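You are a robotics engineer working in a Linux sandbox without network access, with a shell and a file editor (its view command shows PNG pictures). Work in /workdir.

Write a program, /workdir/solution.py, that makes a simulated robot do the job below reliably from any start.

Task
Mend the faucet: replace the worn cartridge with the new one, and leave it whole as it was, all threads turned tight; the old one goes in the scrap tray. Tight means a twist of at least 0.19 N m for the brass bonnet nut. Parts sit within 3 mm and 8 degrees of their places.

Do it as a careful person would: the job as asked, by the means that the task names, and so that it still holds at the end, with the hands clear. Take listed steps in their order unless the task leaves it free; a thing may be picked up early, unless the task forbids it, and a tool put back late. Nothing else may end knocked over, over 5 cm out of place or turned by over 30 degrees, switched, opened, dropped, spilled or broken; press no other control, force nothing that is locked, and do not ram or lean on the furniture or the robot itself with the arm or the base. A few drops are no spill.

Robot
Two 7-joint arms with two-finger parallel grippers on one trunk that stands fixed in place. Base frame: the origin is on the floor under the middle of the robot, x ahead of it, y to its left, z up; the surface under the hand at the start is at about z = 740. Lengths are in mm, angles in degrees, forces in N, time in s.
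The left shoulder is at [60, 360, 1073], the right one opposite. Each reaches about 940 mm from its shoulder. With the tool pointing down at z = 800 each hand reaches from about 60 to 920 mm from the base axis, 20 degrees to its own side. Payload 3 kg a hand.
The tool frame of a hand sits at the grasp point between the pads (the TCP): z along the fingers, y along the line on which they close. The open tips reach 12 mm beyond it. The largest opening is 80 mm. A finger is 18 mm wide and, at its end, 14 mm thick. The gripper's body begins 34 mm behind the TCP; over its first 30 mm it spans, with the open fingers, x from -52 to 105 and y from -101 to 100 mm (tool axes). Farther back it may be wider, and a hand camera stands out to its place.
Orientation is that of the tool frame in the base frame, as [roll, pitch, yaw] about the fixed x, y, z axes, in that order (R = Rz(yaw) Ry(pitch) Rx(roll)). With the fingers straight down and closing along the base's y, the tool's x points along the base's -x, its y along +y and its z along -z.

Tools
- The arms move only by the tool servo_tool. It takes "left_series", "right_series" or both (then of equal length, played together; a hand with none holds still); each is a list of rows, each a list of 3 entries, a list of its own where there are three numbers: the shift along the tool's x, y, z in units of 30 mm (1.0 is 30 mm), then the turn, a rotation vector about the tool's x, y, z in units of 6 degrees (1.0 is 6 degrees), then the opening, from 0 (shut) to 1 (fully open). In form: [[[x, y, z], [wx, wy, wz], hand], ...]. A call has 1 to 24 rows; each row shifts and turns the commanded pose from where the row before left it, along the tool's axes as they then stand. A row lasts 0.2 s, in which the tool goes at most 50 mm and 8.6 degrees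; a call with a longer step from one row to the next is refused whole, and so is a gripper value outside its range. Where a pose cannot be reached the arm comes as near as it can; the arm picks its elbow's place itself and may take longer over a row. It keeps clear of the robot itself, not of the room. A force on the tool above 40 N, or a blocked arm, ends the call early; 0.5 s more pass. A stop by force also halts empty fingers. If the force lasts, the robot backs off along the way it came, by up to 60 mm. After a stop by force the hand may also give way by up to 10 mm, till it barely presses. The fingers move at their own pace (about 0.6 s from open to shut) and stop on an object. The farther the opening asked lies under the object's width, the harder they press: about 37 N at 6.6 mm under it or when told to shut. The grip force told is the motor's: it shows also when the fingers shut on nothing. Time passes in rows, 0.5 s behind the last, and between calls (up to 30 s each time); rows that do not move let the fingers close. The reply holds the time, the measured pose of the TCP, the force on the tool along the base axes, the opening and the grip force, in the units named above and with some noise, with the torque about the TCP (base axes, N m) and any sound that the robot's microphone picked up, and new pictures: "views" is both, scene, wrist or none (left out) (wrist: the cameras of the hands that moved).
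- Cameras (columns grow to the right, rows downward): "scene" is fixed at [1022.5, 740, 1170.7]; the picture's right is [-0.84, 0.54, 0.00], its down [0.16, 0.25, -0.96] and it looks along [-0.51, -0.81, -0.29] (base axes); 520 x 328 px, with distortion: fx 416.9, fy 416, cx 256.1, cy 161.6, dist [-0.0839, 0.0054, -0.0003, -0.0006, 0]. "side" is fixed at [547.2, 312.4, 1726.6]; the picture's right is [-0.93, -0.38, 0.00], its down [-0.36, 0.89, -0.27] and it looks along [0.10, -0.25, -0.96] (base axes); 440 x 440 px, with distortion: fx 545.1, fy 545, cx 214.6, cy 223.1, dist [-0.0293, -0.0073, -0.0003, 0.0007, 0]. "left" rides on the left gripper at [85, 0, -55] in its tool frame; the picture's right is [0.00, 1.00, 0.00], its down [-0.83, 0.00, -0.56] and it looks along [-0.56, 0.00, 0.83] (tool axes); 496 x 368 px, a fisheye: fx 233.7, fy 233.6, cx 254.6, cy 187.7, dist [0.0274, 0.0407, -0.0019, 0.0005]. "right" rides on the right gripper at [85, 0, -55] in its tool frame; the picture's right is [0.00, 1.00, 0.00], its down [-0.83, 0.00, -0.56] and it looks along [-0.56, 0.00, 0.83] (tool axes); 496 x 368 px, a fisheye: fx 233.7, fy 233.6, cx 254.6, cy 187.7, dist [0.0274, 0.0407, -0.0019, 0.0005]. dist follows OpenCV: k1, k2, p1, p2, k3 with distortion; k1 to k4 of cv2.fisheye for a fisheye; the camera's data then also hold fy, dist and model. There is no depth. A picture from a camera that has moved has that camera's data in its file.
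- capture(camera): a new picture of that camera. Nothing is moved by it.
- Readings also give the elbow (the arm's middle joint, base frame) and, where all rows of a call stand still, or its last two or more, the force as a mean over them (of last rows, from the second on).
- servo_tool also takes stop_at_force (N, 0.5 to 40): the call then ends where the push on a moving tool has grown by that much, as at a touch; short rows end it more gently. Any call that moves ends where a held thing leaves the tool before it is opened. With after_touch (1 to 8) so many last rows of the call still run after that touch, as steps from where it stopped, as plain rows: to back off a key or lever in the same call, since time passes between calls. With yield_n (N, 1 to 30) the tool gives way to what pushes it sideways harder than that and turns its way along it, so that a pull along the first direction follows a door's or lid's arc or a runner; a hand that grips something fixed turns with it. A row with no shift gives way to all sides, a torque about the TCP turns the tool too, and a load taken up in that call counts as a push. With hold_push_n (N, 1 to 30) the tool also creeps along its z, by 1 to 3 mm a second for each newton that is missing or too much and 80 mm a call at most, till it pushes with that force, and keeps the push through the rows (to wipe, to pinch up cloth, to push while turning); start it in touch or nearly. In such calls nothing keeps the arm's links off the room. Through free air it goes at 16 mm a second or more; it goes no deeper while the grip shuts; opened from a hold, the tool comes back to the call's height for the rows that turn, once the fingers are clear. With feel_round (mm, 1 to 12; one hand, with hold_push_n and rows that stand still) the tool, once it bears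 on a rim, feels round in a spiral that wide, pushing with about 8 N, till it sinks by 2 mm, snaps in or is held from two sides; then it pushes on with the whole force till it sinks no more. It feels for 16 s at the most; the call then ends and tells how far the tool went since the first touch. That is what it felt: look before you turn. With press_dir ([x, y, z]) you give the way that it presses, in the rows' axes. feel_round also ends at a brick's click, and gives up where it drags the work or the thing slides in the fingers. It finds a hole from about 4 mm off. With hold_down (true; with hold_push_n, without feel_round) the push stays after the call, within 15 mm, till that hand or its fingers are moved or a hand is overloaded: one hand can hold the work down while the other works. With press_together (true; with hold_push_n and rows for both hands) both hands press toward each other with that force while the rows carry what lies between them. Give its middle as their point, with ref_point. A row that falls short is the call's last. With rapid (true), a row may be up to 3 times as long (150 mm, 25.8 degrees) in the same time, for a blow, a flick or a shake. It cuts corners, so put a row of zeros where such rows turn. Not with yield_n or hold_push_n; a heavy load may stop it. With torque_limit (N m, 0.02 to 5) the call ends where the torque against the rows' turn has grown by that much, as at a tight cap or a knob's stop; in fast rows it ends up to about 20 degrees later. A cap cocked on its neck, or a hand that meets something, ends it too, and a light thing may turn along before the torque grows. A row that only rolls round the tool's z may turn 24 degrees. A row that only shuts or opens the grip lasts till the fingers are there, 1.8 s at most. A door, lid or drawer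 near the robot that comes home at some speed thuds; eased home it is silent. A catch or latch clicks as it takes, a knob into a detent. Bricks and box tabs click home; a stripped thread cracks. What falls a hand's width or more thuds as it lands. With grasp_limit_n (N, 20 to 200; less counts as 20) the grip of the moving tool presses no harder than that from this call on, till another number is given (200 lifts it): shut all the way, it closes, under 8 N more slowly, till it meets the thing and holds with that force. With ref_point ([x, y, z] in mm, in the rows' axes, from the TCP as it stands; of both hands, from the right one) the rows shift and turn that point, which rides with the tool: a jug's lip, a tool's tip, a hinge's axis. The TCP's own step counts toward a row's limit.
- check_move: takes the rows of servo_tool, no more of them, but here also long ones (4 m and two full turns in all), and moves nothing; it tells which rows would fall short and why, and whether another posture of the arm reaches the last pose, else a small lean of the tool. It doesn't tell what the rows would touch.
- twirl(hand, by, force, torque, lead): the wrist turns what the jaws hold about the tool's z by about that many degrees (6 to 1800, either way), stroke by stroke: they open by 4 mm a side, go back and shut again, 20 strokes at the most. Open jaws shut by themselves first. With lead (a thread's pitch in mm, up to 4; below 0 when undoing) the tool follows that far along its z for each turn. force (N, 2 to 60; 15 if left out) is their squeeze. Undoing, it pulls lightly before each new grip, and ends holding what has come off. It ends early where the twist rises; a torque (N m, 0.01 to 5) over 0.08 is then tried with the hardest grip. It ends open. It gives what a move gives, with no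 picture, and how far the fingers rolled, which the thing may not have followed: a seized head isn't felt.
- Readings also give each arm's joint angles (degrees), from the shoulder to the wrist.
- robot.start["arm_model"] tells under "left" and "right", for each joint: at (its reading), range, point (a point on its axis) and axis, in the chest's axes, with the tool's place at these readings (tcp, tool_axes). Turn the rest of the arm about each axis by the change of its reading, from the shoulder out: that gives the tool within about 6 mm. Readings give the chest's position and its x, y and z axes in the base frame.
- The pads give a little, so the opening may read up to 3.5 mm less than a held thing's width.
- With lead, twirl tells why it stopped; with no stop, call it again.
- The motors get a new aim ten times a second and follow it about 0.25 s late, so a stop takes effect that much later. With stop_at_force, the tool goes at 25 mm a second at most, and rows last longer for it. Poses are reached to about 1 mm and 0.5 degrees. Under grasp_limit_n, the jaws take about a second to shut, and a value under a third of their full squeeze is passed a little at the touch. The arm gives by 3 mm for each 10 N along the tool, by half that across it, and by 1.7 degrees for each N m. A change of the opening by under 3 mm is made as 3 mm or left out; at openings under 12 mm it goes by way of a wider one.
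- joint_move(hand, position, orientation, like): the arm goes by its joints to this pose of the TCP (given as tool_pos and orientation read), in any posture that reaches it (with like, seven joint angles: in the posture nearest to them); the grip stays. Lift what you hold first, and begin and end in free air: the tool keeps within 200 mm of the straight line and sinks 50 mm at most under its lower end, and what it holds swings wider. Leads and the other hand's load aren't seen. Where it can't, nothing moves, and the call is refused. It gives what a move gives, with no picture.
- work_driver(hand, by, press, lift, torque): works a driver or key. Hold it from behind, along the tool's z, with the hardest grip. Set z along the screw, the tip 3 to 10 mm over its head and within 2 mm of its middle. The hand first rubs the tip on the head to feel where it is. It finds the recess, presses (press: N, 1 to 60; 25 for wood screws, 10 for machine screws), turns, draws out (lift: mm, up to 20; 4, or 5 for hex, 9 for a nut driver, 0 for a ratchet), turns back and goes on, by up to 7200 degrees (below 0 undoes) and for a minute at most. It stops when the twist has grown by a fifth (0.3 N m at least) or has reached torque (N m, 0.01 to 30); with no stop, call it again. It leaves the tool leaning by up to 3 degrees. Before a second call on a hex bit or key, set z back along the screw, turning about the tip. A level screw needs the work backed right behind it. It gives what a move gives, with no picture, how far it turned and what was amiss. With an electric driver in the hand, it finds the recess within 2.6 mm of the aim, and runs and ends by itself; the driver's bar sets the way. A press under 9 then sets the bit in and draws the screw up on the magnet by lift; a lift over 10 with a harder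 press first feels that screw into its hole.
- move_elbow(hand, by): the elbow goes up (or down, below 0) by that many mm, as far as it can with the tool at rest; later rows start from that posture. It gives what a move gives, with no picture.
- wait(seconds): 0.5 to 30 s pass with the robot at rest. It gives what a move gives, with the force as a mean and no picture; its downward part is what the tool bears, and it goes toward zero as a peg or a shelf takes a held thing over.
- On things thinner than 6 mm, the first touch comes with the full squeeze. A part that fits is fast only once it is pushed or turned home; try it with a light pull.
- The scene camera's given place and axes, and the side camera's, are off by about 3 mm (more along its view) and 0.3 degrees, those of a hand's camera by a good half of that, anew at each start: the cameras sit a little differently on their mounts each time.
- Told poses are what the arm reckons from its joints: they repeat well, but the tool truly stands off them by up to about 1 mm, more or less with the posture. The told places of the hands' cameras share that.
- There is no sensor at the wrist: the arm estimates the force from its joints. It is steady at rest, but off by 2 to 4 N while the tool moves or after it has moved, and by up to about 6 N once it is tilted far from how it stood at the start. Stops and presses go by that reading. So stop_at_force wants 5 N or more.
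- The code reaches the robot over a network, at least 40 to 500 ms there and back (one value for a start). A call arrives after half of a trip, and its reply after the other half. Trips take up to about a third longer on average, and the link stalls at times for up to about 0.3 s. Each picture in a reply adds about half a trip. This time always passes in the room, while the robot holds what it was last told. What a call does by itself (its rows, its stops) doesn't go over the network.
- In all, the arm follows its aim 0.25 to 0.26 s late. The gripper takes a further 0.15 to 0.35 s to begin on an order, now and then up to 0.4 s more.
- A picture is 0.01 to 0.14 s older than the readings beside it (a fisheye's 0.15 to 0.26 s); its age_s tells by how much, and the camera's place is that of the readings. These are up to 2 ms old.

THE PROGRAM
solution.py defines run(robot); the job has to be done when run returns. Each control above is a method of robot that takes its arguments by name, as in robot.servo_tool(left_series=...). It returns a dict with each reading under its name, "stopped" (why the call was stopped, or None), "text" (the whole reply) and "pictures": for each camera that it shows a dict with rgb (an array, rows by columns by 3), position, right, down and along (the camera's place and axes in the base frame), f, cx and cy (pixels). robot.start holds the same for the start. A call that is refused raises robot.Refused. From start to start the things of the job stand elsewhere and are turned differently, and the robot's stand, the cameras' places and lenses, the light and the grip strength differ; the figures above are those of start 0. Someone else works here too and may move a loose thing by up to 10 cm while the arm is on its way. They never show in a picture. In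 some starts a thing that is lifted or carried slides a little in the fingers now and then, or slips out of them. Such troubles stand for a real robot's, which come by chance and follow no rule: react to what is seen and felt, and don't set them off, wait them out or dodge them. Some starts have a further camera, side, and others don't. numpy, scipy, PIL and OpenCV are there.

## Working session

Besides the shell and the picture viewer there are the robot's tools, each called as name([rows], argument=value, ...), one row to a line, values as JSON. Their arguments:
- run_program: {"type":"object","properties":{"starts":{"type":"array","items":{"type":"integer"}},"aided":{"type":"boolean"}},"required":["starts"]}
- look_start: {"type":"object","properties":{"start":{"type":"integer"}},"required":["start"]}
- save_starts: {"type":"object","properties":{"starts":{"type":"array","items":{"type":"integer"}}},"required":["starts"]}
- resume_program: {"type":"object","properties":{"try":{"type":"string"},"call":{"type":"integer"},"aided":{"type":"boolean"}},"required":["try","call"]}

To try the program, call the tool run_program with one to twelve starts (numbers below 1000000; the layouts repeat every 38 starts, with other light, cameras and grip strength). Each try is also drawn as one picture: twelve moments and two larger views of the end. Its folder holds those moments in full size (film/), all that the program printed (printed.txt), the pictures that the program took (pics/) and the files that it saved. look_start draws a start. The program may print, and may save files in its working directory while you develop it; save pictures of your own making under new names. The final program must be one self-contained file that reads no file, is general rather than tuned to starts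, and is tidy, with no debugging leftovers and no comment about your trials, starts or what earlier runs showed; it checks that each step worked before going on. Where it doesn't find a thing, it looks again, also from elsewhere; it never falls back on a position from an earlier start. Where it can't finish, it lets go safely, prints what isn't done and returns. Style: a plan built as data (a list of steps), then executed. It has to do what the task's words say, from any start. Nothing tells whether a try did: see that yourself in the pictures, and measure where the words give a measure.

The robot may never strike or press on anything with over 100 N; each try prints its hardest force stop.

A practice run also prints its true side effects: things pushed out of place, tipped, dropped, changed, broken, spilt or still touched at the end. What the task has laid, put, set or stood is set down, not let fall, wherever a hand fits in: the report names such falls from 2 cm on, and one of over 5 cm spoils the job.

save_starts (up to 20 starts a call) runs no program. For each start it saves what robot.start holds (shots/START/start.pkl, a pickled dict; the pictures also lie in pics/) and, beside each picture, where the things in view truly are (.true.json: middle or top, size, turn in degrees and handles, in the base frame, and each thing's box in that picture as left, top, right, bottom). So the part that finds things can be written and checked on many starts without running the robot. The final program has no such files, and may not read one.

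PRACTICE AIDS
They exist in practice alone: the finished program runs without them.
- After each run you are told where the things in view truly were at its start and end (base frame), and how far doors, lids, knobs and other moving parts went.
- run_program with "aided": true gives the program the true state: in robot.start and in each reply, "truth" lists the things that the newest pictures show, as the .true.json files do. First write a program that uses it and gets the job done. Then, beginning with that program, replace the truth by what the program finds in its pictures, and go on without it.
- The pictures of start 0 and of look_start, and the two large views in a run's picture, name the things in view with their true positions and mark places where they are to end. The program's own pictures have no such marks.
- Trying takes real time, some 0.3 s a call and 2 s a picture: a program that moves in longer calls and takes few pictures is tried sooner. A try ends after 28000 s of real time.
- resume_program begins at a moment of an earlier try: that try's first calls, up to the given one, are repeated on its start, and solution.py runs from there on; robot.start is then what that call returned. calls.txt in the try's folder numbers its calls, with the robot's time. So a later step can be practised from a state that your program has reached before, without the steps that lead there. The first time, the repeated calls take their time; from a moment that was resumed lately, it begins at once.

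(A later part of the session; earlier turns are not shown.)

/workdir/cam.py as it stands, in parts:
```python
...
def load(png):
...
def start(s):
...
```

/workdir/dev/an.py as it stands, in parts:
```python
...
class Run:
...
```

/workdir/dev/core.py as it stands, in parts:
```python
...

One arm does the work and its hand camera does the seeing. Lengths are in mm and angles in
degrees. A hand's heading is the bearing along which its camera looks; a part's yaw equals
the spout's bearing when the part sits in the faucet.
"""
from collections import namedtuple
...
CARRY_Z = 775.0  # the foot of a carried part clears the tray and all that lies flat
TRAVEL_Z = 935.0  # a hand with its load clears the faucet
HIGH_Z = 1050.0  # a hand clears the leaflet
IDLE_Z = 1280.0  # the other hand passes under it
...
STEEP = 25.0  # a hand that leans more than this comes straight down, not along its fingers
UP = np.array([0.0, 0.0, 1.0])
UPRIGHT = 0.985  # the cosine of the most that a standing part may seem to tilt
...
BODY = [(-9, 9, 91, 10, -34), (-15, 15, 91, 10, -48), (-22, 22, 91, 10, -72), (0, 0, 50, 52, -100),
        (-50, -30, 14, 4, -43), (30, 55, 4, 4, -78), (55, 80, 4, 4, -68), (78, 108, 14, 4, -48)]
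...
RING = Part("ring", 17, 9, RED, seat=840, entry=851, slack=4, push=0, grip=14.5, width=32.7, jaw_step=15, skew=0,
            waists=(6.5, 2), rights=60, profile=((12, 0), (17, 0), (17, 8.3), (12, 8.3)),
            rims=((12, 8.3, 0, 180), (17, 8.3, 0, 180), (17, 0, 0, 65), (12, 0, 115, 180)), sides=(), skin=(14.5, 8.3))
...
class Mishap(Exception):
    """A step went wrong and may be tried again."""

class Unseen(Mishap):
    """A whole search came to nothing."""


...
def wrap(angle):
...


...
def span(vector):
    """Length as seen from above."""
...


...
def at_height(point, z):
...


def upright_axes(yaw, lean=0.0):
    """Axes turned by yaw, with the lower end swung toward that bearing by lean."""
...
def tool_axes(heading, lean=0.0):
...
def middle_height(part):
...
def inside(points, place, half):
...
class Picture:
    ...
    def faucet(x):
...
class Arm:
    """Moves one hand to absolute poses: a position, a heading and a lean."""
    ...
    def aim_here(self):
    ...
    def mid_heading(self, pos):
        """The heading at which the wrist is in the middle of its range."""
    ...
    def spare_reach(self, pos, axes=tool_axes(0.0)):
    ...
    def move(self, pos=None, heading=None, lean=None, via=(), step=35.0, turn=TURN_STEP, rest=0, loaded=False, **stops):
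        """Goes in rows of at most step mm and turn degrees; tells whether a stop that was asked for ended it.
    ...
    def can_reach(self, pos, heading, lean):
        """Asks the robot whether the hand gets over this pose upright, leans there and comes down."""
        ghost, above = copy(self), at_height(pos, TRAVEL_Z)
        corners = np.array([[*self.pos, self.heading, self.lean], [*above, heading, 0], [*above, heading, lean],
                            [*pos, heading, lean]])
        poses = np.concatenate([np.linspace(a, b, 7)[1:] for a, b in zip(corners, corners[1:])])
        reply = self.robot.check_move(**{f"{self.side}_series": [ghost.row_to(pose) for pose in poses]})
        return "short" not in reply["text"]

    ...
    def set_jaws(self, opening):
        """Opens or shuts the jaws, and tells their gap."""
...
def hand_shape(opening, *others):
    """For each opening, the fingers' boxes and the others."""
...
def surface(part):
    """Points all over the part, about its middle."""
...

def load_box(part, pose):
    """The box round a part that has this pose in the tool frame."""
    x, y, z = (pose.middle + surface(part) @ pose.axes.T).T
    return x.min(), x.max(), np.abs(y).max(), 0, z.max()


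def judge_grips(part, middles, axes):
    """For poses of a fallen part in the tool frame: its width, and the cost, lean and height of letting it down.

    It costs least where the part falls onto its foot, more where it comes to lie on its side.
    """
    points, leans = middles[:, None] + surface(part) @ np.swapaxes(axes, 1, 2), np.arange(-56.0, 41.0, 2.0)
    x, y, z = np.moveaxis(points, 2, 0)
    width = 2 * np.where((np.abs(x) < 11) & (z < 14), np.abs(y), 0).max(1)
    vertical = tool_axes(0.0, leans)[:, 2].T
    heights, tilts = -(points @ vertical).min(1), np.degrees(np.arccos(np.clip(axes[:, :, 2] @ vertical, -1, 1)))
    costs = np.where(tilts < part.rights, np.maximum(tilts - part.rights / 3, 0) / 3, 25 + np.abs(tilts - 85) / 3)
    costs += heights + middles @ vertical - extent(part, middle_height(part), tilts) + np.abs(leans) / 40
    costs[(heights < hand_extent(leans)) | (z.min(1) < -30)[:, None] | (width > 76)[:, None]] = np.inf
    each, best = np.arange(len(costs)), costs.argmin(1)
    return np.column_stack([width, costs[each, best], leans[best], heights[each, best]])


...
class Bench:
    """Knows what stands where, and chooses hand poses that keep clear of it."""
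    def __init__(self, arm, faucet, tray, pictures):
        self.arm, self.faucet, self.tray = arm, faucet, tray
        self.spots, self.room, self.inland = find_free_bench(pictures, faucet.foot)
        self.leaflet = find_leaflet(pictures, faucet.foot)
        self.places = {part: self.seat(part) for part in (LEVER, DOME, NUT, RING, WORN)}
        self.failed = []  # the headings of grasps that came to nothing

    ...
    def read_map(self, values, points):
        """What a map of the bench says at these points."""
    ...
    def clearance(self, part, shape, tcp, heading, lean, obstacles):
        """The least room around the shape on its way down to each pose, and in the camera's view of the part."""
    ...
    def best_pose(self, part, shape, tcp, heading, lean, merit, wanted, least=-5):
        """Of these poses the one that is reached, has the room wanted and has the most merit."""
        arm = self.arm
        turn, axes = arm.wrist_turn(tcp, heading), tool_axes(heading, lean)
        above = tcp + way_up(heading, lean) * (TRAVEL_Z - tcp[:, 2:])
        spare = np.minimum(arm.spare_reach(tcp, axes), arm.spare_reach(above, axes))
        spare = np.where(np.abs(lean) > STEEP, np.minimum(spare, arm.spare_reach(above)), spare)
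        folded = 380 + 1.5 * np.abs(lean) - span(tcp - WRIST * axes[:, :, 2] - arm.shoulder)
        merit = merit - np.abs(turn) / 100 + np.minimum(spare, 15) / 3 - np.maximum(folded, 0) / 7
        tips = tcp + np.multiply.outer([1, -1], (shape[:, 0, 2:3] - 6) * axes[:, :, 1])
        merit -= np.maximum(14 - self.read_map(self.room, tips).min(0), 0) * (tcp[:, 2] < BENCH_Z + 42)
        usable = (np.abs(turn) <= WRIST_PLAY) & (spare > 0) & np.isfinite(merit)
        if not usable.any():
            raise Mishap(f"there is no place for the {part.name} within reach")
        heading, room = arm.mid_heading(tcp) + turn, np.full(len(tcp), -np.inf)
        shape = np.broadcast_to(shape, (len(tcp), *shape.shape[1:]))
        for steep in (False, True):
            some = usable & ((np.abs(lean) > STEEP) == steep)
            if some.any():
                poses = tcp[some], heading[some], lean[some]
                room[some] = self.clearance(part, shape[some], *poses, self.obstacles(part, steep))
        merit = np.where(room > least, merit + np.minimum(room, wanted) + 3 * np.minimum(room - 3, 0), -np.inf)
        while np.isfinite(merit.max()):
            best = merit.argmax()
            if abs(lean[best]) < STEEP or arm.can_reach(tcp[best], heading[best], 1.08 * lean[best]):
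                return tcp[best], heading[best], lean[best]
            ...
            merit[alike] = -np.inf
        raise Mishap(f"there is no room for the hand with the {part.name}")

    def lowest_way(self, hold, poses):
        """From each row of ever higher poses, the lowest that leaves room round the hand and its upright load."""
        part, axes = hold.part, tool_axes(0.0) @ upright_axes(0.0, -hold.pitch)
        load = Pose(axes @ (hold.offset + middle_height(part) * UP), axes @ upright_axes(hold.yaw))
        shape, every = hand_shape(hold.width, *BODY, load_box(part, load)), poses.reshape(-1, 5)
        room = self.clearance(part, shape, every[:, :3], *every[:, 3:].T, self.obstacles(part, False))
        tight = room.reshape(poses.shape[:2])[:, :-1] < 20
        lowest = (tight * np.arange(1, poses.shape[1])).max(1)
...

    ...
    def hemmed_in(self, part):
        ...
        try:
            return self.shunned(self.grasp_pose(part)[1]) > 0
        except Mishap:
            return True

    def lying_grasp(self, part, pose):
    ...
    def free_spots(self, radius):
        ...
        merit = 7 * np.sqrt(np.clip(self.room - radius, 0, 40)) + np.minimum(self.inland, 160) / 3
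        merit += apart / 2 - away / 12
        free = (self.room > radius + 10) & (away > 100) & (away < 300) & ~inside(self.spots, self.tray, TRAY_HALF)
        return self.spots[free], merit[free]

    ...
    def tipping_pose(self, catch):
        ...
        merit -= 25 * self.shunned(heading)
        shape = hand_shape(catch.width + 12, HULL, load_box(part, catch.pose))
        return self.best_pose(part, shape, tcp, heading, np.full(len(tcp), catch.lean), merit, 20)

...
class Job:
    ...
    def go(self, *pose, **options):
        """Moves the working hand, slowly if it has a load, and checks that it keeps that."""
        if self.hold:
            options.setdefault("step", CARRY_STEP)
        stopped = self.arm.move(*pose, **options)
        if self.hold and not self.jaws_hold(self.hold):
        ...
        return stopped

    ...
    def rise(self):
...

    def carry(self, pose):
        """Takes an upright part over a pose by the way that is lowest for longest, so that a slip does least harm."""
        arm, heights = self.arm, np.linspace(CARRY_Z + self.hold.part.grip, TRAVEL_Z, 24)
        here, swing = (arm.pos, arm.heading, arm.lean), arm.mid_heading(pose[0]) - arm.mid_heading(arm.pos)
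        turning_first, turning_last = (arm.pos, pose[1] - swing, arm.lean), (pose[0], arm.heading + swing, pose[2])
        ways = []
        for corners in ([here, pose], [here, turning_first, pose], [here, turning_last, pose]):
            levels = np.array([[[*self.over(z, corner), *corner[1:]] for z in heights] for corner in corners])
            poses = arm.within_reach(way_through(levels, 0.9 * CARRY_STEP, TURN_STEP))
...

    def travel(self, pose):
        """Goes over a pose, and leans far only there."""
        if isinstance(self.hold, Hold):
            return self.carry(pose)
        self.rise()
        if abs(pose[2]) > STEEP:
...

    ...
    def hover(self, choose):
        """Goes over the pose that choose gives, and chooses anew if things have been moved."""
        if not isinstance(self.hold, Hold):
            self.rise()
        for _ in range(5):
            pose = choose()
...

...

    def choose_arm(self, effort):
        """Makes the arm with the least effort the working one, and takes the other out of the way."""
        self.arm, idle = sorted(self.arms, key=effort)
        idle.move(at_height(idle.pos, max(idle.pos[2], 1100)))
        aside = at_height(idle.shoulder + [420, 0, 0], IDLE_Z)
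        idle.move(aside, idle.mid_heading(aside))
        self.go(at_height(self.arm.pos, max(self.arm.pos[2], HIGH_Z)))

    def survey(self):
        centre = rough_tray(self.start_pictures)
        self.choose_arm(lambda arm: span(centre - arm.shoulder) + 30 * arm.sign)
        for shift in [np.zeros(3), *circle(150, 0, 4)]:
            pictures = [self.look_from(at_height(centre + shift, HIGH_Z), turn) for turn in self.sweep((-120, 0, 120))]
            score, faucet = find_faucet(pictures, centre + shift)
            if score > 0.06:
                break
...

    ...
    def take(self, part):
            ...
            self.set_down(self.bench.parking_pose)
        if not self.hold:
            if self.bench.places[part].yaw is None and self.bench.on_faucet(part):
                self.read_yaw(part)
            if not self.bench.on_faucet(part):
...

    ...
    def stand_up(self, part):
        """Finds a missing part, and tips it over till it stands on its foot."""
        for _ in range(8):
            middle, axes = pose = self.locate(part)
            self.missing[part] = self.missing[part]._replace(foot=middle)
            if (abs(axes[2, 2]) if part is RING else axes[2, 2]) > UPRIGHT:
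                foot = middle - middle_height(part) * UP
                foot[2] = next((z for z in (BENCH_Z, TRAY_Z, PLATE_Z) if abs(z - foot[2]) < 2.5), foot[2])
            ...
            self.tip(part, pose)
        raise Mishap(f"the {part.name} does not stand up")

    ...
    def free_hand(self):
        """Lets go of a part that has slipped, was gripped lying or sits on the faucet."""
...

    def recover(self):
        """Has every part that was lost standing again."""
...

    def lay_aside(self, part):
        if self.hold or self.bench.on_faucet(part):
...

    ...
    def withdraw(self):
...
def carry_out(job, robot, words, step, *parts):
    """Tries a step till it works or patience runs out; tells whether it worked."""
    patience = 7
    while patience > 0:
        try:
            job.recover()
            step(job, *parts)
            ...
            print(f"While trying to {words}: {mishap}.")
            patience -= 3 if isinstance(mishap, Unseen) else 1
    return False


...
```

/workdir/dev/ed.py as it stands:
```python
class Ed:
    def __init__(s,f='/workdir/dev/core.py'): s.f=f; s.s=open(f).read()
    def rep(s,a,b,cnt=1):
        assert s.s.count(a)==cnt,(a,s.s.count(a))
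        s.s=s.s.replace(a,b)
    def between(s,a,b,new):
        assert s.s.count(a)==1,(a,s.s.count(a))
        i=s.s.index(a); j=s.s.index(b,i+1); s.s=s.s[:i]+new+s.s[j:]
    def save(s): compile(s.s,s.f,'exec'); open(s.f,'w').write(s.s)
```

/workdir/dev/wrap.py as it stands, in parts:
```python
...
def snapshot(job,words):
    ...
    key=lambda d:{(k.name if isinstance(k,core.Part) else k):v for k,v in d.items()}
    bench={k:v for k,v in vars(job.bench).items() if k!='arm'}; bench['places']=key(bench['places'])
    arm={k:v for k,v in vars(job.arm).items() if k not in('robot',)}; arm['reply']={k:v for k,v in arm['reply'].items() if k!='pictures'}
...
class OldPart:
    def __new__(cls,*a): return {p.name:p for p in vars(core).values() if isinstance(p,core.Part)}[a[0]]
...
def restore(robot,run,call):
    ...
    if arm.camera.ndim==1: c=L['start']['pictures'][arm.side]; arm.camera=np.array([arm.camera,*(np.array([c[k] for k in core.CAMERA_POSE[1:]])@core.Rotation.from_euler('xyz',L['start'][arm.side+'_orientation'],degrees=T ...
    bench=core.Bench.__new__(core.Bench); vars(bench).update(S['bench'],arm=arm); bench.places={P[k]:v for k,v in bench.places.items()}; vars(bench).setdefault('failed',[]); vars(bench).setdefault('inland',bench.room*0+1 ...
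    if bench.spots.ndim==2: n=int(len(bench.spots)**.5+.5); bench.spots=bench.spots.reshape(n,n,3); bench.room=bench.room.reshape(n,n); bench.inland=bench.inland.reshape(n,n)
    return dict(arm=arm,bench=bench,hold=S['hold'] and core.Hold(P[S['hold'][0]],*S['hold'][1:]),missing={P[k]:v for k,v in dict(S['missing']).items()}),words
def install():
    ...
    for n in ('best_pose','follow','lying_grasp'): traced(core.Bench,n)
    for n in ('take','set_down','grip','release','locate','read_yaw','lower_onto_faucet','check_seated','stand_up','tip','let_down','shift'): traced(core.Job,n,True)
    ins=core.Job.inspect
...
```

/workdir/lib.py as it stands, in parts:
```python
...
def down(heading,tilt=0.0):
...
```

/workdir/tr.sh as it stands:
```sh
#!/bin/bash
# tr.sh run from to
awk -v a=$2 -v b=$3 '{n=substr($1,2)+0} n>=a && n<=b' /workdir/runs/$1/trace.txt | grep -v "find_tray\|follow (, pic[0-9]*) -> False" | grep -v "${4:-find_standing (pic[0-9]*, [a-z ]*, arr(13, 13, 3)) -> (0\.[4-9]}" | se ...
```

View /workdir/view/c1.png

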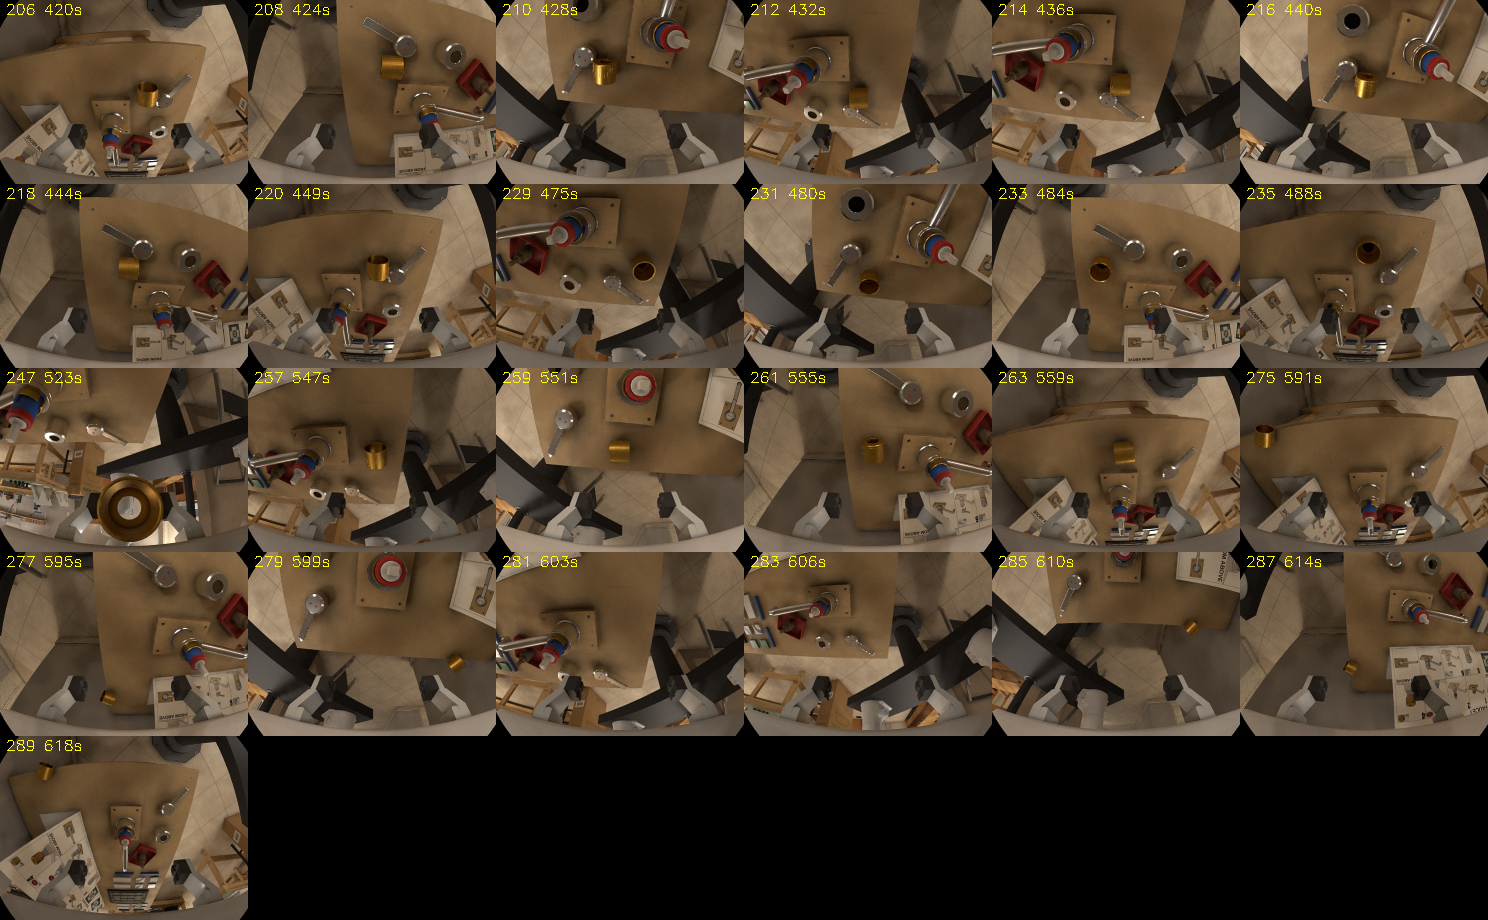

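```bash
cd /workdir && cp dev/core_v15.py dev/core.py && cat > e1.py <<'E'
import sys; sys.path.insert(0,'dev')
from ed import Ed
e=Ed()
# the other arm
e.rep('''One arm does the work and its hand camera does the seeing. Lengths are in mm and angles in
degrees. A hand's heading is the bearing along which its camera looks; a part's yaw equals
the spout's bearing when the part sits in the faucet.
''','''One arm does the work and its hand camera does the seeing; the other one only fetches a part
that the first cannot get at. Lengths are in mm and angles in degrees. A hand's heading is the
bearing along which its camera looks; a part's yaw equals the spout's bearing when the part sits
in the faucet.
''')
e.rep('''class Unseen(Mishap):
''','''class Stuck(Mishap):
    """The arm has no way to go on with a part."""


class Unseen(Stuck):
''')
e.rep('''        self.arm, self.faucet, self.tray = arm, faucet, tray
''','''        self.arm, self.main_arm, self.faucet, self.tray = arm, arm, faucet, tray
''')
e.rep('raise Mishap(f"there is no place for','raise Stuck(f"there is no place for')
e.rep('raise Mishap(f"there is no room for','raise Stuck(f"there is no room for')
e.rep('raise Mishap(f"the {part.name} does not stand up")','raise Stuck(f"the {part.name} does not stand up")')
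e.rep('''        except Mishap:
            return True
''','''        except Stuck:
            return True
''')
e.rep('''        merit += apart / 2 - away / 12
''','''        merit += apart / 2 - away / 12 + 5 * np.minimum(self.main_arm.spare_reach(self.spots + 100 * UP), 0)
''')
e.between('    def choose_arm(self, effort):','    def survey(self):','''    def choose_arm(self, effort):
        """Makes the arm with the least effort the working one, and takes the other out of the way."""
        working, idle = sorted(self.arms, key=effort)
        idle.move(at_height(idle.pos, max(idle.pos[2], 1100)))
        aside = at_height(idle.shoulder + [420, 0, 0], IDLE_Z)
        idle.move(aside, idle.mid_heading(aside))
        working.move(at_height(working.pos, max(working.pos[2], HIGH_Z)))
        self.arm = working

    def change_arms(self):
        self.withdraw()
        self.choose_arm(lambda arm: arm is self.arm)
        self.bench.arm = self.arm

''')
e.rep('''        """Finds a missing part, and tips it over till it stands on its foot."""
        for _ in range(8):
''','''        """Finds a missing part, and tips it over till it stands on its foot where the main arm can get at it."""
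        for moves in range(8):
''')
e.rep('''            if (abs(axes[2, 2]) if part is RING else axes[2, 2]) > UPRIGHT:
''','''            upright = (abs(axes[2, 2]) if part is RING else axes[2, 2]) > UPRIGHT
            if upright and (moves or self.arm is self.bench.main_arm):
''')
e.between('    def recover(self):','    def lay_aside(self, part):','''    def recover(self, stuck):
        """Has every part that was lost standing again; where one arm was stuck with it, the other tries."""
        self.free_hand()
        if stuck and self.missing:
            self.change_arms()
        for part in list(self.missing):
            self.stand_up(part)
        if self.bench and self.arm is not self.bench.main_arm:
            self.change_arms()

''')
e.rep('''    patience = 7
''','''    patience, stuck = 10, False
''')
e.rep('job.recover()','job.recover(stuck)')
e.rep('''            patience -= 3 if isinstance(mishap, Unseen) else 1
''','''            patience -= 3 if isinstance(mishap, Unseen) else 1
            stuck = isinstance(mishap, Stuck)
''')
# low carrying of fallen parts
e.between('def load_box(part, pose):','def judge_grips(','''def load_box(hold):
    """The box round a held part, in the tool frame."""
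    if isinstance(hold, Catch):
        middle, axes = hold.pose
    else:
        level = tool_axes(0.0) @ upright_axes(0.0, -hold.pitch)
        middle, axes = level @ (hold.offset + middle_height(hold.part) * UP), level @ upright_axes(hold.yaw)
    x, y, z = (middle + surface(hold.part) @ axes.T).T
    return x.min(), x.max(), np.abs(y).max(), 0, z.max()


def overhang(hold):
    """How far a held part may reach under the TCP while it is carried."""
    back, front, *_, end = load_box(hold)
    return np.hypot(max(-back, front), end) if isinstance(hold, Catch) else hold.part.grip


''')
e.rep('load_box(part, catch.pose)','load_box(catch)')
e.between('    def lowest_way(self, hold, poses):','        tight = room','''    def lowest_way(self, hold, poses):
        """From each row of ever higher poses, the lowest that leaves room round the hand and its load."""
        shape, every = hand_shape(hold.width, *BODY, load_box(hold)), poses.reshape(-1, 5)
        obstacles = self.obstacles(hold.part, isinstance(hold, Catch))
        room = self.clearance(hold.part, shape, every[:, :3], *every[:, 3:].T, obstacles)
''')
e.between('    def carry(self, pose):','            levels = ','''    def carry(self, pose):
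        """Takes the held part over a pose by the way that is lowest for longest, so that a slip does least harm."""
        arm, heights, ways = self.arm, np.linspace(CARRY_Z + overhang(self.hold), TRAVEL_Z, 24), []
        here, swing = (arm.pos, arm.heading, arm.lean), arm.mid_heading(pose[0]) - arm.mid_heading(arm.pos)
        first, last = ([end, (*end[:2], 0.0)] if abs(end[2]) > STEEP else [end] for end in (here, pose))
        early, late = (arm.pos, pose[1] - swing, first[-1][2]), (pose[0], arm.heading + swing, last[-1][2])
        for corners in (first + turning + last[::-1] for turning in ([], [early], [late])):
''')
e.rep('''        if isinstance(self.hold, Hold):
            return self.carry(pose)
''','''        if self.hold:
            return self.carry(pose)
''')
e.rep('''        if not isinstance(self.hold, Hold):
            self.rise()
''','''        if not self.hold:
            self.rise()
''')
e.rep('''        """Asks the robot whether the hand gets over this pose upright, leans there and comes down."""
''','''        """Asks the robot whether the hand gets over this pose upright, leans there, comes down and rights itself."""
''')
e.rep('''                            [*pos, heading, lean]])
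''','''                            [*pos, heading, lean], [*(pos + 45 * UP), heading, 0]])
''')
e.save()
E
python3 e1.py; awk 'length>120{print FILENAME": "FNR}' dev/core.py
sed -i "s/vars(bench).setdefault('failed',\[\]);/vars(bench).setdefault('failed',[]); bench.main_arm=arm;/; s/if k!='arm'}/if k not in('arm','main_arm')}/g" dev/wrap.py
python3 - <<'E'
s=open('/workdir/dev/wrap.py').read()
s=s.replace("    return dict(arm=arm,bench=bench,","""    other='left' if arm.side=='right' else 'right'; fake=type('R',(),{'start':L['start']}); idle=core.Arm(fake,other); idle.robot=robot
    idle.reply=robot.start if other+'_tool_pos' in robot.start else arm.reply; idle.aim_here()
    return dict(arms=[arm,idle],arm=arm,bench=bench,""")
s=s.replace("'tip','let_down','shift'","'tip','let_down','shift','change_arms'")
open('/workdir/dev/wrap.py','w').write(s)
E
grep -n "STEP" runs/085_start178/trace.txt; grep -n "best_pose" runs/085_start178/trace.txt | head -5
cat > dev/toppler.py <<'E'
"""Dev test: the harness tips a part off the hand over its parking place, to practise the recovery."""
import numpy as np, core as C, wrap as W
def run(robot,share=0.5,seed=0,**k):
    rng=np.random.default_rng(seed+int(abs(robot.start['left_tool_pos'][0]*10+robot.start['pictures']['left']['rgb'].mean()*1000)))
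    carry=C.Job.carry; done=set()
    def c(job,pose):
        carry(job,pose); hold=job.hold
        if isinstance(hold,C.Hold) and hold.part not in done and C.span(pose[0]-job.bench.faucet.foot)>60 and not C.inside(pose[0],job.bench.tray,C.TRAY_HALF+10):
            done.add(hold.part)
            if rng.random()<share:
                job.arm.move(C.at_height(job.arm.pos,max(job.arm.pos[2],850)),None,-42.,step=10); job.arm.move(C.at_height(job.arm.pos,815),step=4,stop_at_force=7)
                job.arm.set_jaws(hold.width+14); job.arm.move(job.arm.pos+60*C.UP,step=10); job.arm.set_jaws(0); C.print('TOPPLE',hold.part.name); raise C.Mishap('slip')
    C.Job.carry=c
    W.run(robot,**k)
E
```

```text
1:[0] STEP find the faucet, the tray and the new cartridge
29:[26] STEP take off the lever
65:[43] STEP take off the dome
92:[59] STEP unscrew the nut
161:[109] STEP take off the ring
195:[128] STEP put the worn cartridge in the tray
226:[144] STEP push in the new cartridge
304:[173] STEP put the ring back
346:[194] STEP put the nut back
381:[213] STEP tighten the nut
473:[293] STEP push the dome back on
512:[314] STEP push the lever back on
550:[336] STEP take the hand away
40:[33] best_pose (, lever, arr(1, 4, 5), arr(5376, 3), arr(5376,), arr(5376,), arr(5376,), 28) -> ([486.21  70.04 761.  ], 15.12, 0.00)
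50:[36] best_pose (, lever, arr(1, 4, 5), arr(5376, 3), arr(5376,), arr(5376,), arr(5376,), 28) -> ([475.56  58.36 760.89], 15.12, -4.06)
77:[51] best_pose (, dome, arr(1, 4, 5), arr(4272, 3), arr(4272,), arr(4272,), arr(4272,), 28) -> ([546.21 142.04 778.  ], -14.88, 0.00)
146:[101] best_pose (, nut, arr(1, 4, 5), arr(4968, 3), arr(4968,), arr(4968,), arr(4968,), 28) -> ([498.21 -37.96 772.  ], 47.92, 0.00)
173:[117] best_pose (, ring, arr(1, 4, 5), arr(6552, 3), arr(6552,), arr(6552,), arr(6552,), 28) -> ([822.21 166.04 754.5 ], -134.88, 0.00)
```

```bash
cd /workdir && cat > solution.py <<'E'
import sys; sys.path.insert(0,'/workdir/dev')
import wrap as W, lost, core as C
def run(robot):
    if robot.start['left_tool_pos'][2]<1100: lost.run(robot,('085_start178',194),C.NUT)
    else: lost.run(robot,('080_start35',43),C.DOME)
E
```

```text
(no output)
```

resume_program(try="084_start178", call=273)

```text
start 178: the program ran to its end; ended at 997 s after 207 calls; force stops 0; side effects: none; picture: runs/086_start178/film.png
truly, at the start (base frame, mm): new cartridge middle [614.0, -111.0, 777.0], turned 94.0 degrees; faucet lever middle [644.0, 36.0, 879.0], turned -135.0 degrees; chrome dome middle [619.0, 11.0, 834.0], turned -135.0 degrees; scrap tray top [683.0, 177.0, 744.0], turned -163.0 degrees; scrap tray middle [683.0, 177.0, 752.0], turned -163.0 degrees; blue liner tile middle [745.0, 321.0, 748.0], turned -45.0 degrees; green tile middle [764.0, 391.0, 745.0], turned -135.0 degrees; patterned tile middle [820.0, 335.0, 745.0], turned 45.0 degrees; blue liner tile middle [841.0, 226.0, 748.0], turned -45.0 degrees; faucet leaflet middle [911.0, -46.0, 873.0], turned -132.0 degrees; green tile middle [820.0, 447.0, 745.0],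 turned -135.0 degrees; long white tile middle [894.0, 261.0, 745.0], turned -45.0 degrees; patterned tile middle [876.0, 391.0, 745.0], turned -135.0 degrees
truly, at the end (base frame, mm): new cartridge middle [620.0, 9.0, 839.0], turned -135.0 degrees; limit ring middle [618.0, 11.0, 845.0], turned -135.0 degrees; faucet lever middle [441.0, 51.0, 760.0], turned 16.0 degrees; brass bonnet nut middle [657.0, -312.0, 764.0], turned 103.0 degrees; chrome dome middle [547.0, 130.0, 764.0], turned -135.0 degrees; worn cartridge middle [686.0, 174.0, 781.0], turned -150.0 degrees; scrap tray top [683.0, 177.0, 744.0], turned -163.0 degrees; faucet leaflet middle [911.0, -46.0, 873.0], turned -132.0 degrees; scrap tray middle [683.0, 177.0, 752.0], turned -163.0 degrees
[242] put the nut back: the nut is not to be seen.
[295] put the nut back: the nut is not to be seen.
[347] put the nut back: the nut is not to be seen.
[400] put the nut back: the nut is not to be seen.
[401] Not done: put the nut back; tighten the nut; push the dome back on; push the lever back on; take the hand away.
```

resume_program(try="080_start35", call=54)

```text
start 35: the program ran to its end; ended at 4854 s after 1024 calls; force stops 0; side effects: none; picture: runs/087_start35/film.png
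truly, at the start (base frame, mm): new cartridge middle [589.0, -109.0, 777.0], turned 14.0 degrees; faucet lever middle [714.0, -106.0, 879.0], turned -135.0 degrees; chrome dome middle [689.0, -131.0, 834.0], turned -135.0 degrees; scrap tray top [702.0, 52.0, 744.0], turned -159.0 degrees; scrap tray middle [702.0, 52.0, 752.0], turned -159.0 degrees
truly, at the end (base frame, mm): new cartridge middle [589.0, -109.0, 777.0], turned 14.0 degrees; faucet lever middle [759.0, -266.0, 760.0], turned -165.0 degrees; brass bonnet nut middle [689.0, -131.0, 833.0], turned -135.0 degrees; chrome dome middle [772.0, -70.0, 768.0], turned -23.0 degrees; worn cartridge middle [691.0, -132.0, 839.0], turned -135.0 degrees; scrap tray top [702.0, 52.0, 744.0], turned -159.0 degrees; scrap tray middle [702.0, 52.0, 752.0], turned -159.0 degrees; faucet leaflet middle [957.0, -273.0, 873.0], turned -125.0 degrees
[59] take off the dome: there is no room for the hand with the dome.
[215] take off the dome: there is no room for the hand with the dome.
[227] take off the dome: there is no room for the hand with the dome.
[385] take off the dome: there is no room for the hand with the dome.
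[558] take off the dome: there is no room for the hand with the dome.
[714] take off the dome: there is no room for the hand with the dome.
[726] take off the dome: there is no room for the hand with the dome.
[890] take off the dome: there is no room for the hand with the dome.
[902] take off the dome: there is no room for the hand with the dome.
[1066] take off the dome: there is no room for the hand with the dome.
[1067] Not done: take off the dome; unscrew the nut; take off the ring; put the worn cartridge in the tray; push in the new car
```

```bash
cd /workdir; ./tr.sh 086_start178 238 298 | cut -c1-170 | head -90; cat > t84.py <<'E'
from t66 import *
R=Run('086_start178'); b=Bench.__new__(Bench); vars(b).update(R.L['bench']); c=np.array([657,-312,740.])
print(b.leaflet,(c-b.leaflet[0])@b.leaflet[1], b.read_map(b.inland,c[None]))
E
python3 t84.py
```

```text
[239]    mv14 t676.8 [618.2, -140.1, 1050.2] [-179.9, 0.3, 138.1] F[0.6, 0.9, 0.2] Tz0.04 g80.0   
[241]    mv14 t680.9 [618.6, -139.7, 1050.1] [180.0, -0.1, -132.0] F[1.6, 0.7, -1.1] Tz0.1 g80.0   
[242] find_lying ((pic236, pic238, pic240, pic242), nut, (0, 18, 90, 162, 180)) -> (0.00, None)
[242] find_lying ((pic236, pic238, pic240, pic242), nut, range(0, 61, 15)) -> (0.00, None)
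[242] PRINT While trying to put the nut back: the nut is not to be seen.
[242] > change_arms ()
[243]    mv1 t682.5 [617.8, -139.9, 1050.2] [-180.0, -0.1, -132.1] F[2.3, 0.8, -1.1] Tz0.11 g80.0   
[244]    mv2 t683.7 [618.6, -139.7, 1099.4] [-180.0, -0.1, -131.5] F[0.4, -0.1, 0.3] Tz0.1 g80.0   
[245]    mv16 t687.7 [478.1, 358.8, 1280.9] [179.6, 0.1, 135.0] F[-0.8, -0.4, 0.8] Tz0.14 g80.0   
[246]    mv1 t688.8 [480.0, -359.9, 1279.8] [-179.9, -0.4, -134.9] F[-1.9, 2.0, -0.2] Tz0.0 g80.0   
[246] > stand_up (, nut)
[246] > locate (, nut)
[247]    mv24 t694.4 [558.6, -55.9, 934.9] [180.0, 0.0, 31.4] F[-1.7, 0.4, -1.0] Tz-0.09 g80.0   
[248]    mv1 t695.4 [558.6, -56.3, 935.0] [180.0, 0.0, 31.3] F[-1.5, 0.2, -0.9] Tz-0.06 g80.0   
[250]    mv15 t699.7 [543.9, -118.1, 935.1] [179.8, 0.2, -63.3] F[-1.4, 2.0, -2.1] Tz0.01 g80.0   
[252]    mv14 t703.8 [482.0, -103.8, 935.1] [-180.0, 0.0, -148.9] F[-0.7, 0.3, -1.3] Tz-0.1 g80.0   
[254]    mv14 t707.9 [496.3, -41.0, 934.9] [-180.0, 0.1, 126.1] F[-1.1, 1.7, 0.0] Tz-0.07 g80.0   
[255] find_lying ((pic249, pic251, pic253, pic255), nut, (0, 18, 90, 162, 180)) -> (0.00, Pose([638.67  29.27 784.85] tilt81 top>-151 x[ 0.21 -0.07  0.98])) 1.2s
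[256]    mv6 t711.6 [520.0, -80.7, 1050.2] [179.8, 0.0, 121.7] F[-2.0, 1.4, -1.4] Tz-0.07 g80.0   
[258]    mv14 t715.7 [519.7, -80.5, 1049.9] [-179.9, 0.0, -148.6] F[-1.1, 0.2, -0.3] Tz-0.19 g80.0   
[260]    mv14 t719.9 [520.3, -80.1, 1049.6] [180.0, -0.1, -58.9] F[-0.8, 2.3, -2.0] Tz-0.05 g80.0   
[262]    mv14 t724.0 [520.2, -80.0, 1050.0] [-180.0, -0.2, 31.5] F[0.9, -0.2, -0.7] Tz-0.06 g80.0   
[263] find_lying ((pic257, pic259, pic261, pic263), nut, (0, 18, 90, 162, 180)) -> (0.00, None)
[263] find_lying ((pic257, pic259, pic261, pic263), nut, range(0, 61, 15)) -> (0.00, None)
[264]    mv9 t727.1 [734.7, -7.6, 1049.6] [-179.9, 0.0, 27.5] F[0.6, 2.4, -0.5] Tz-0.19 g80.0   
[266]    mv14 t731.3 [734.7, -7.8, 1049.9] [-179.8, 0.2, -62.5] F[0.6, 1.7, -1.0] Tz-0.13 g80.0   
[268]    mv14 t735.4 [734.7, -7.7, 1049.5] [-179.8, -0.3, -152.5] F[-0.4, 0.6, 0.2] Tz-0.04 g80.0   
[270]    mv14 t739.5 [734.6, -7.5, 1050.6] [-180.0, -0.1, 117.6] F[-0.3, 1.8, -1.5] Tz-0.06 g80.0   
[271] find_lying ((pic265, pic267, pic269, pic271), nut, (0, 18, 90, 162, 180)) -> (0.00, None)
[271] find_lying ((pic265, pic267, pic269, pic271), nut, range(0, 61, 15)) -> (0.00, None)
[272]    mv8 t742.5 [617.0, 158.6, 1049.7] [180.0, 0.2, 132.7] F[-0.3, 0.2, -0.7] Tz-0.13 g80.0   
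[274]    mv14 t746.6 [616.7, 158.9, 1050.2] [-179.9, 0.0, -136.9] F[-2.5, 0.8, 0.2] Tz-0.1 g80.0   
[276]    mv14 t750.7 [616.9, 158.1, 1049.5] [179.9, 0.1, -46.9] F[-1.2, -0.2, -0.6] Tz-0.06 g80.0   
[278]    mv14 t754.8 [616.9, 158.5, 1050.0] [-179.8, 0.0, 43.0] F[-2.0, 0.5, 1.1] Tz-0.14 g80.0   
[279] find_lying ((pic273, pic275, pic277, pic279), nut, (0, 18, 90, 162, 180)) -> (0.00, None)
[279] find_lying ((pic273, pic275, pic277, pic279), nut, range(0, 61, 15)) -> (0.00, None)
[280]    mv9 t758.0 [467.8, 10.1, 1049.4] [179.9, 0.0, 42.2] F[-0.8, 1.4, -0.9] Tz-0.13 g80.0   
[282]    mv14 t762.1 [468.0, 10.5, 1050.5] [179.9, 0.0, -47.8] F[-0.2, -0.6, -0.5] Tz-0.01 g80.0   
[284]    mv14 t766.2 [467.8, 10.0, 1049.8] [179.9, 0.0, -137.7] F[0.2, 1.2, -0.2] Tz0.08 g80.0   
[286]    mv14 t770.3 [467.9, 9.6, 1050.0] [180.0, 0.2, 132.2] F[-2.6, 1.0, -1.3] Tz-0.12 g80.0   
[287] find_lying ((pic281, pic283, pic285, pic287), nut, (0, 18, 90, 162, 180)) -> (0.00, None)
[287] find_lying ((pic281, pic283, pic285, pic287), nut, range(0, 61, 15)) -> (0.00, None)
[288]    mv9 t773.5 [617.8, -140.4, 1049.8] [-179.8, -0.2, 111.5] F[0.3, 0.8, -0.7] Tz0.07 g80.0   
[290]    mv14 t777.6 [618.5, -139.7, 1049.8] [179.9, 0.2, -158.5] F[-0.5, 1.7, -1.9] Tz-0.1 g80.0   
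[292]    mv14 t781.8 [618.7, -140.3, 1049.8] [-179.8, -0.1, -68.7] F[-1.1, 1.0, -1.7] Tz-0.07 g80.0   
[294]    mv14 t785.9 [617.5, -140.1, 1050.2] [-179.9, 0.0, 21.5] F[-0.4, 1.6, 0.0] Tz0.04 g80.0   
[295] find_lying ((pic289, pic291, pic293, pic295), nut, (0, 18, 90, 162, 180)) -> (0.00, None)
[295] find_lying ((pic289, pic291, pic293, pic295), nut, range(0, 61, 15)) -> (0.00, None)
[295] PRINT While trying to put the nut back: the nut is not to be seen.
[295] > change_arms ()
[296]    mv1 t787.5 [618.4, -139.5, 1050.5] [-179.9, 0.0, 21.5] F[-0.1, 3.0, 0.1] Tz-0.01 g80.0   
[297]    mv2 t788.7 [618.2, -140.3, 1099.5] [-179.9, 0.0, 21.4] F[0.1, 0.0, 0.0] Tz-0.05 g80.0   
[298]    mv21 t793.7 [481.0, -360.4, 1281.3] [179.8, -0.1, -134.9] F[-0.5, 1.7, -1.3] Tz-0.16 g80.0   
(array([796.25, -79.59, 806.19]), array([-0.64,  0.57,  0.51])) -77.12151640030442 [6.1]
```

```bash
cd /workdir && cat > dev/toppler.py <<'E'
"""Dev test: the harness tips a part off the hand over its parking place, to practise the recovery."""
import numpy as np, core as C, wrap as W
def run(robot,share=0.5,seed=0,helper=0.35,**k):
    rng=np.random.default_rng(seed+int(abs(robot.start['left_tool_pos'][0]*10+robot.start['pictures']['left']['rgb'].mean()*1000)))
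    carry=C.Job.carry; done=set()
    def c(job,pose):
        carry(job,pose); hold=job.hold
        if isinstance(hold,C.Hold) and hold.part not in done and C.span(pose[0]-job.bench.faucet.foot)>60 and not C.inside(pose[0],job.bench.tray,C.TRAY_HALF+10):
            done.add(hold.part)
            if rng.random()<share:
                arm=job.arm; arm.move(C.at_height(arm.pos,max(arm.pos[2],870)),step=10)
                lean=-24. if arm.spare_reach(arm.pos,C.tool_axes(arm.heading,-40.))<10 else -40.
                arm.move(None,None,lean); arm.move(C.at_height(arm.pos,C.BENCH_Z+hold.part.grip+40),step=4,stop_at_force=7)
                arm.set_jaws(hold.width+14); arm.move(arm.pos+70*C.UP,step=10); arm.set_jaws(0)
                other=[a for a in job.arms if a is not arm][0]; h=rng.random()<helper and other.spare_reach(arm.pos)>40
                C.print('TOPPLE',hold.part.name,'helper' if h else ''); raise (C.Stuck if h else C.Mishap)('slip')
    C.Job.carry=c
    W.run(robot,**k)
E
cat > solution.py <<'E'
import sys; sys.path.insert(0,'/workdir/dev')
import toppler
def run(robot): toppler.run(robot,share=0.55,seed=1,helper=0.45)
E
cp dev/core.py dev/core_v16.py
```

```text
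(no output)
```

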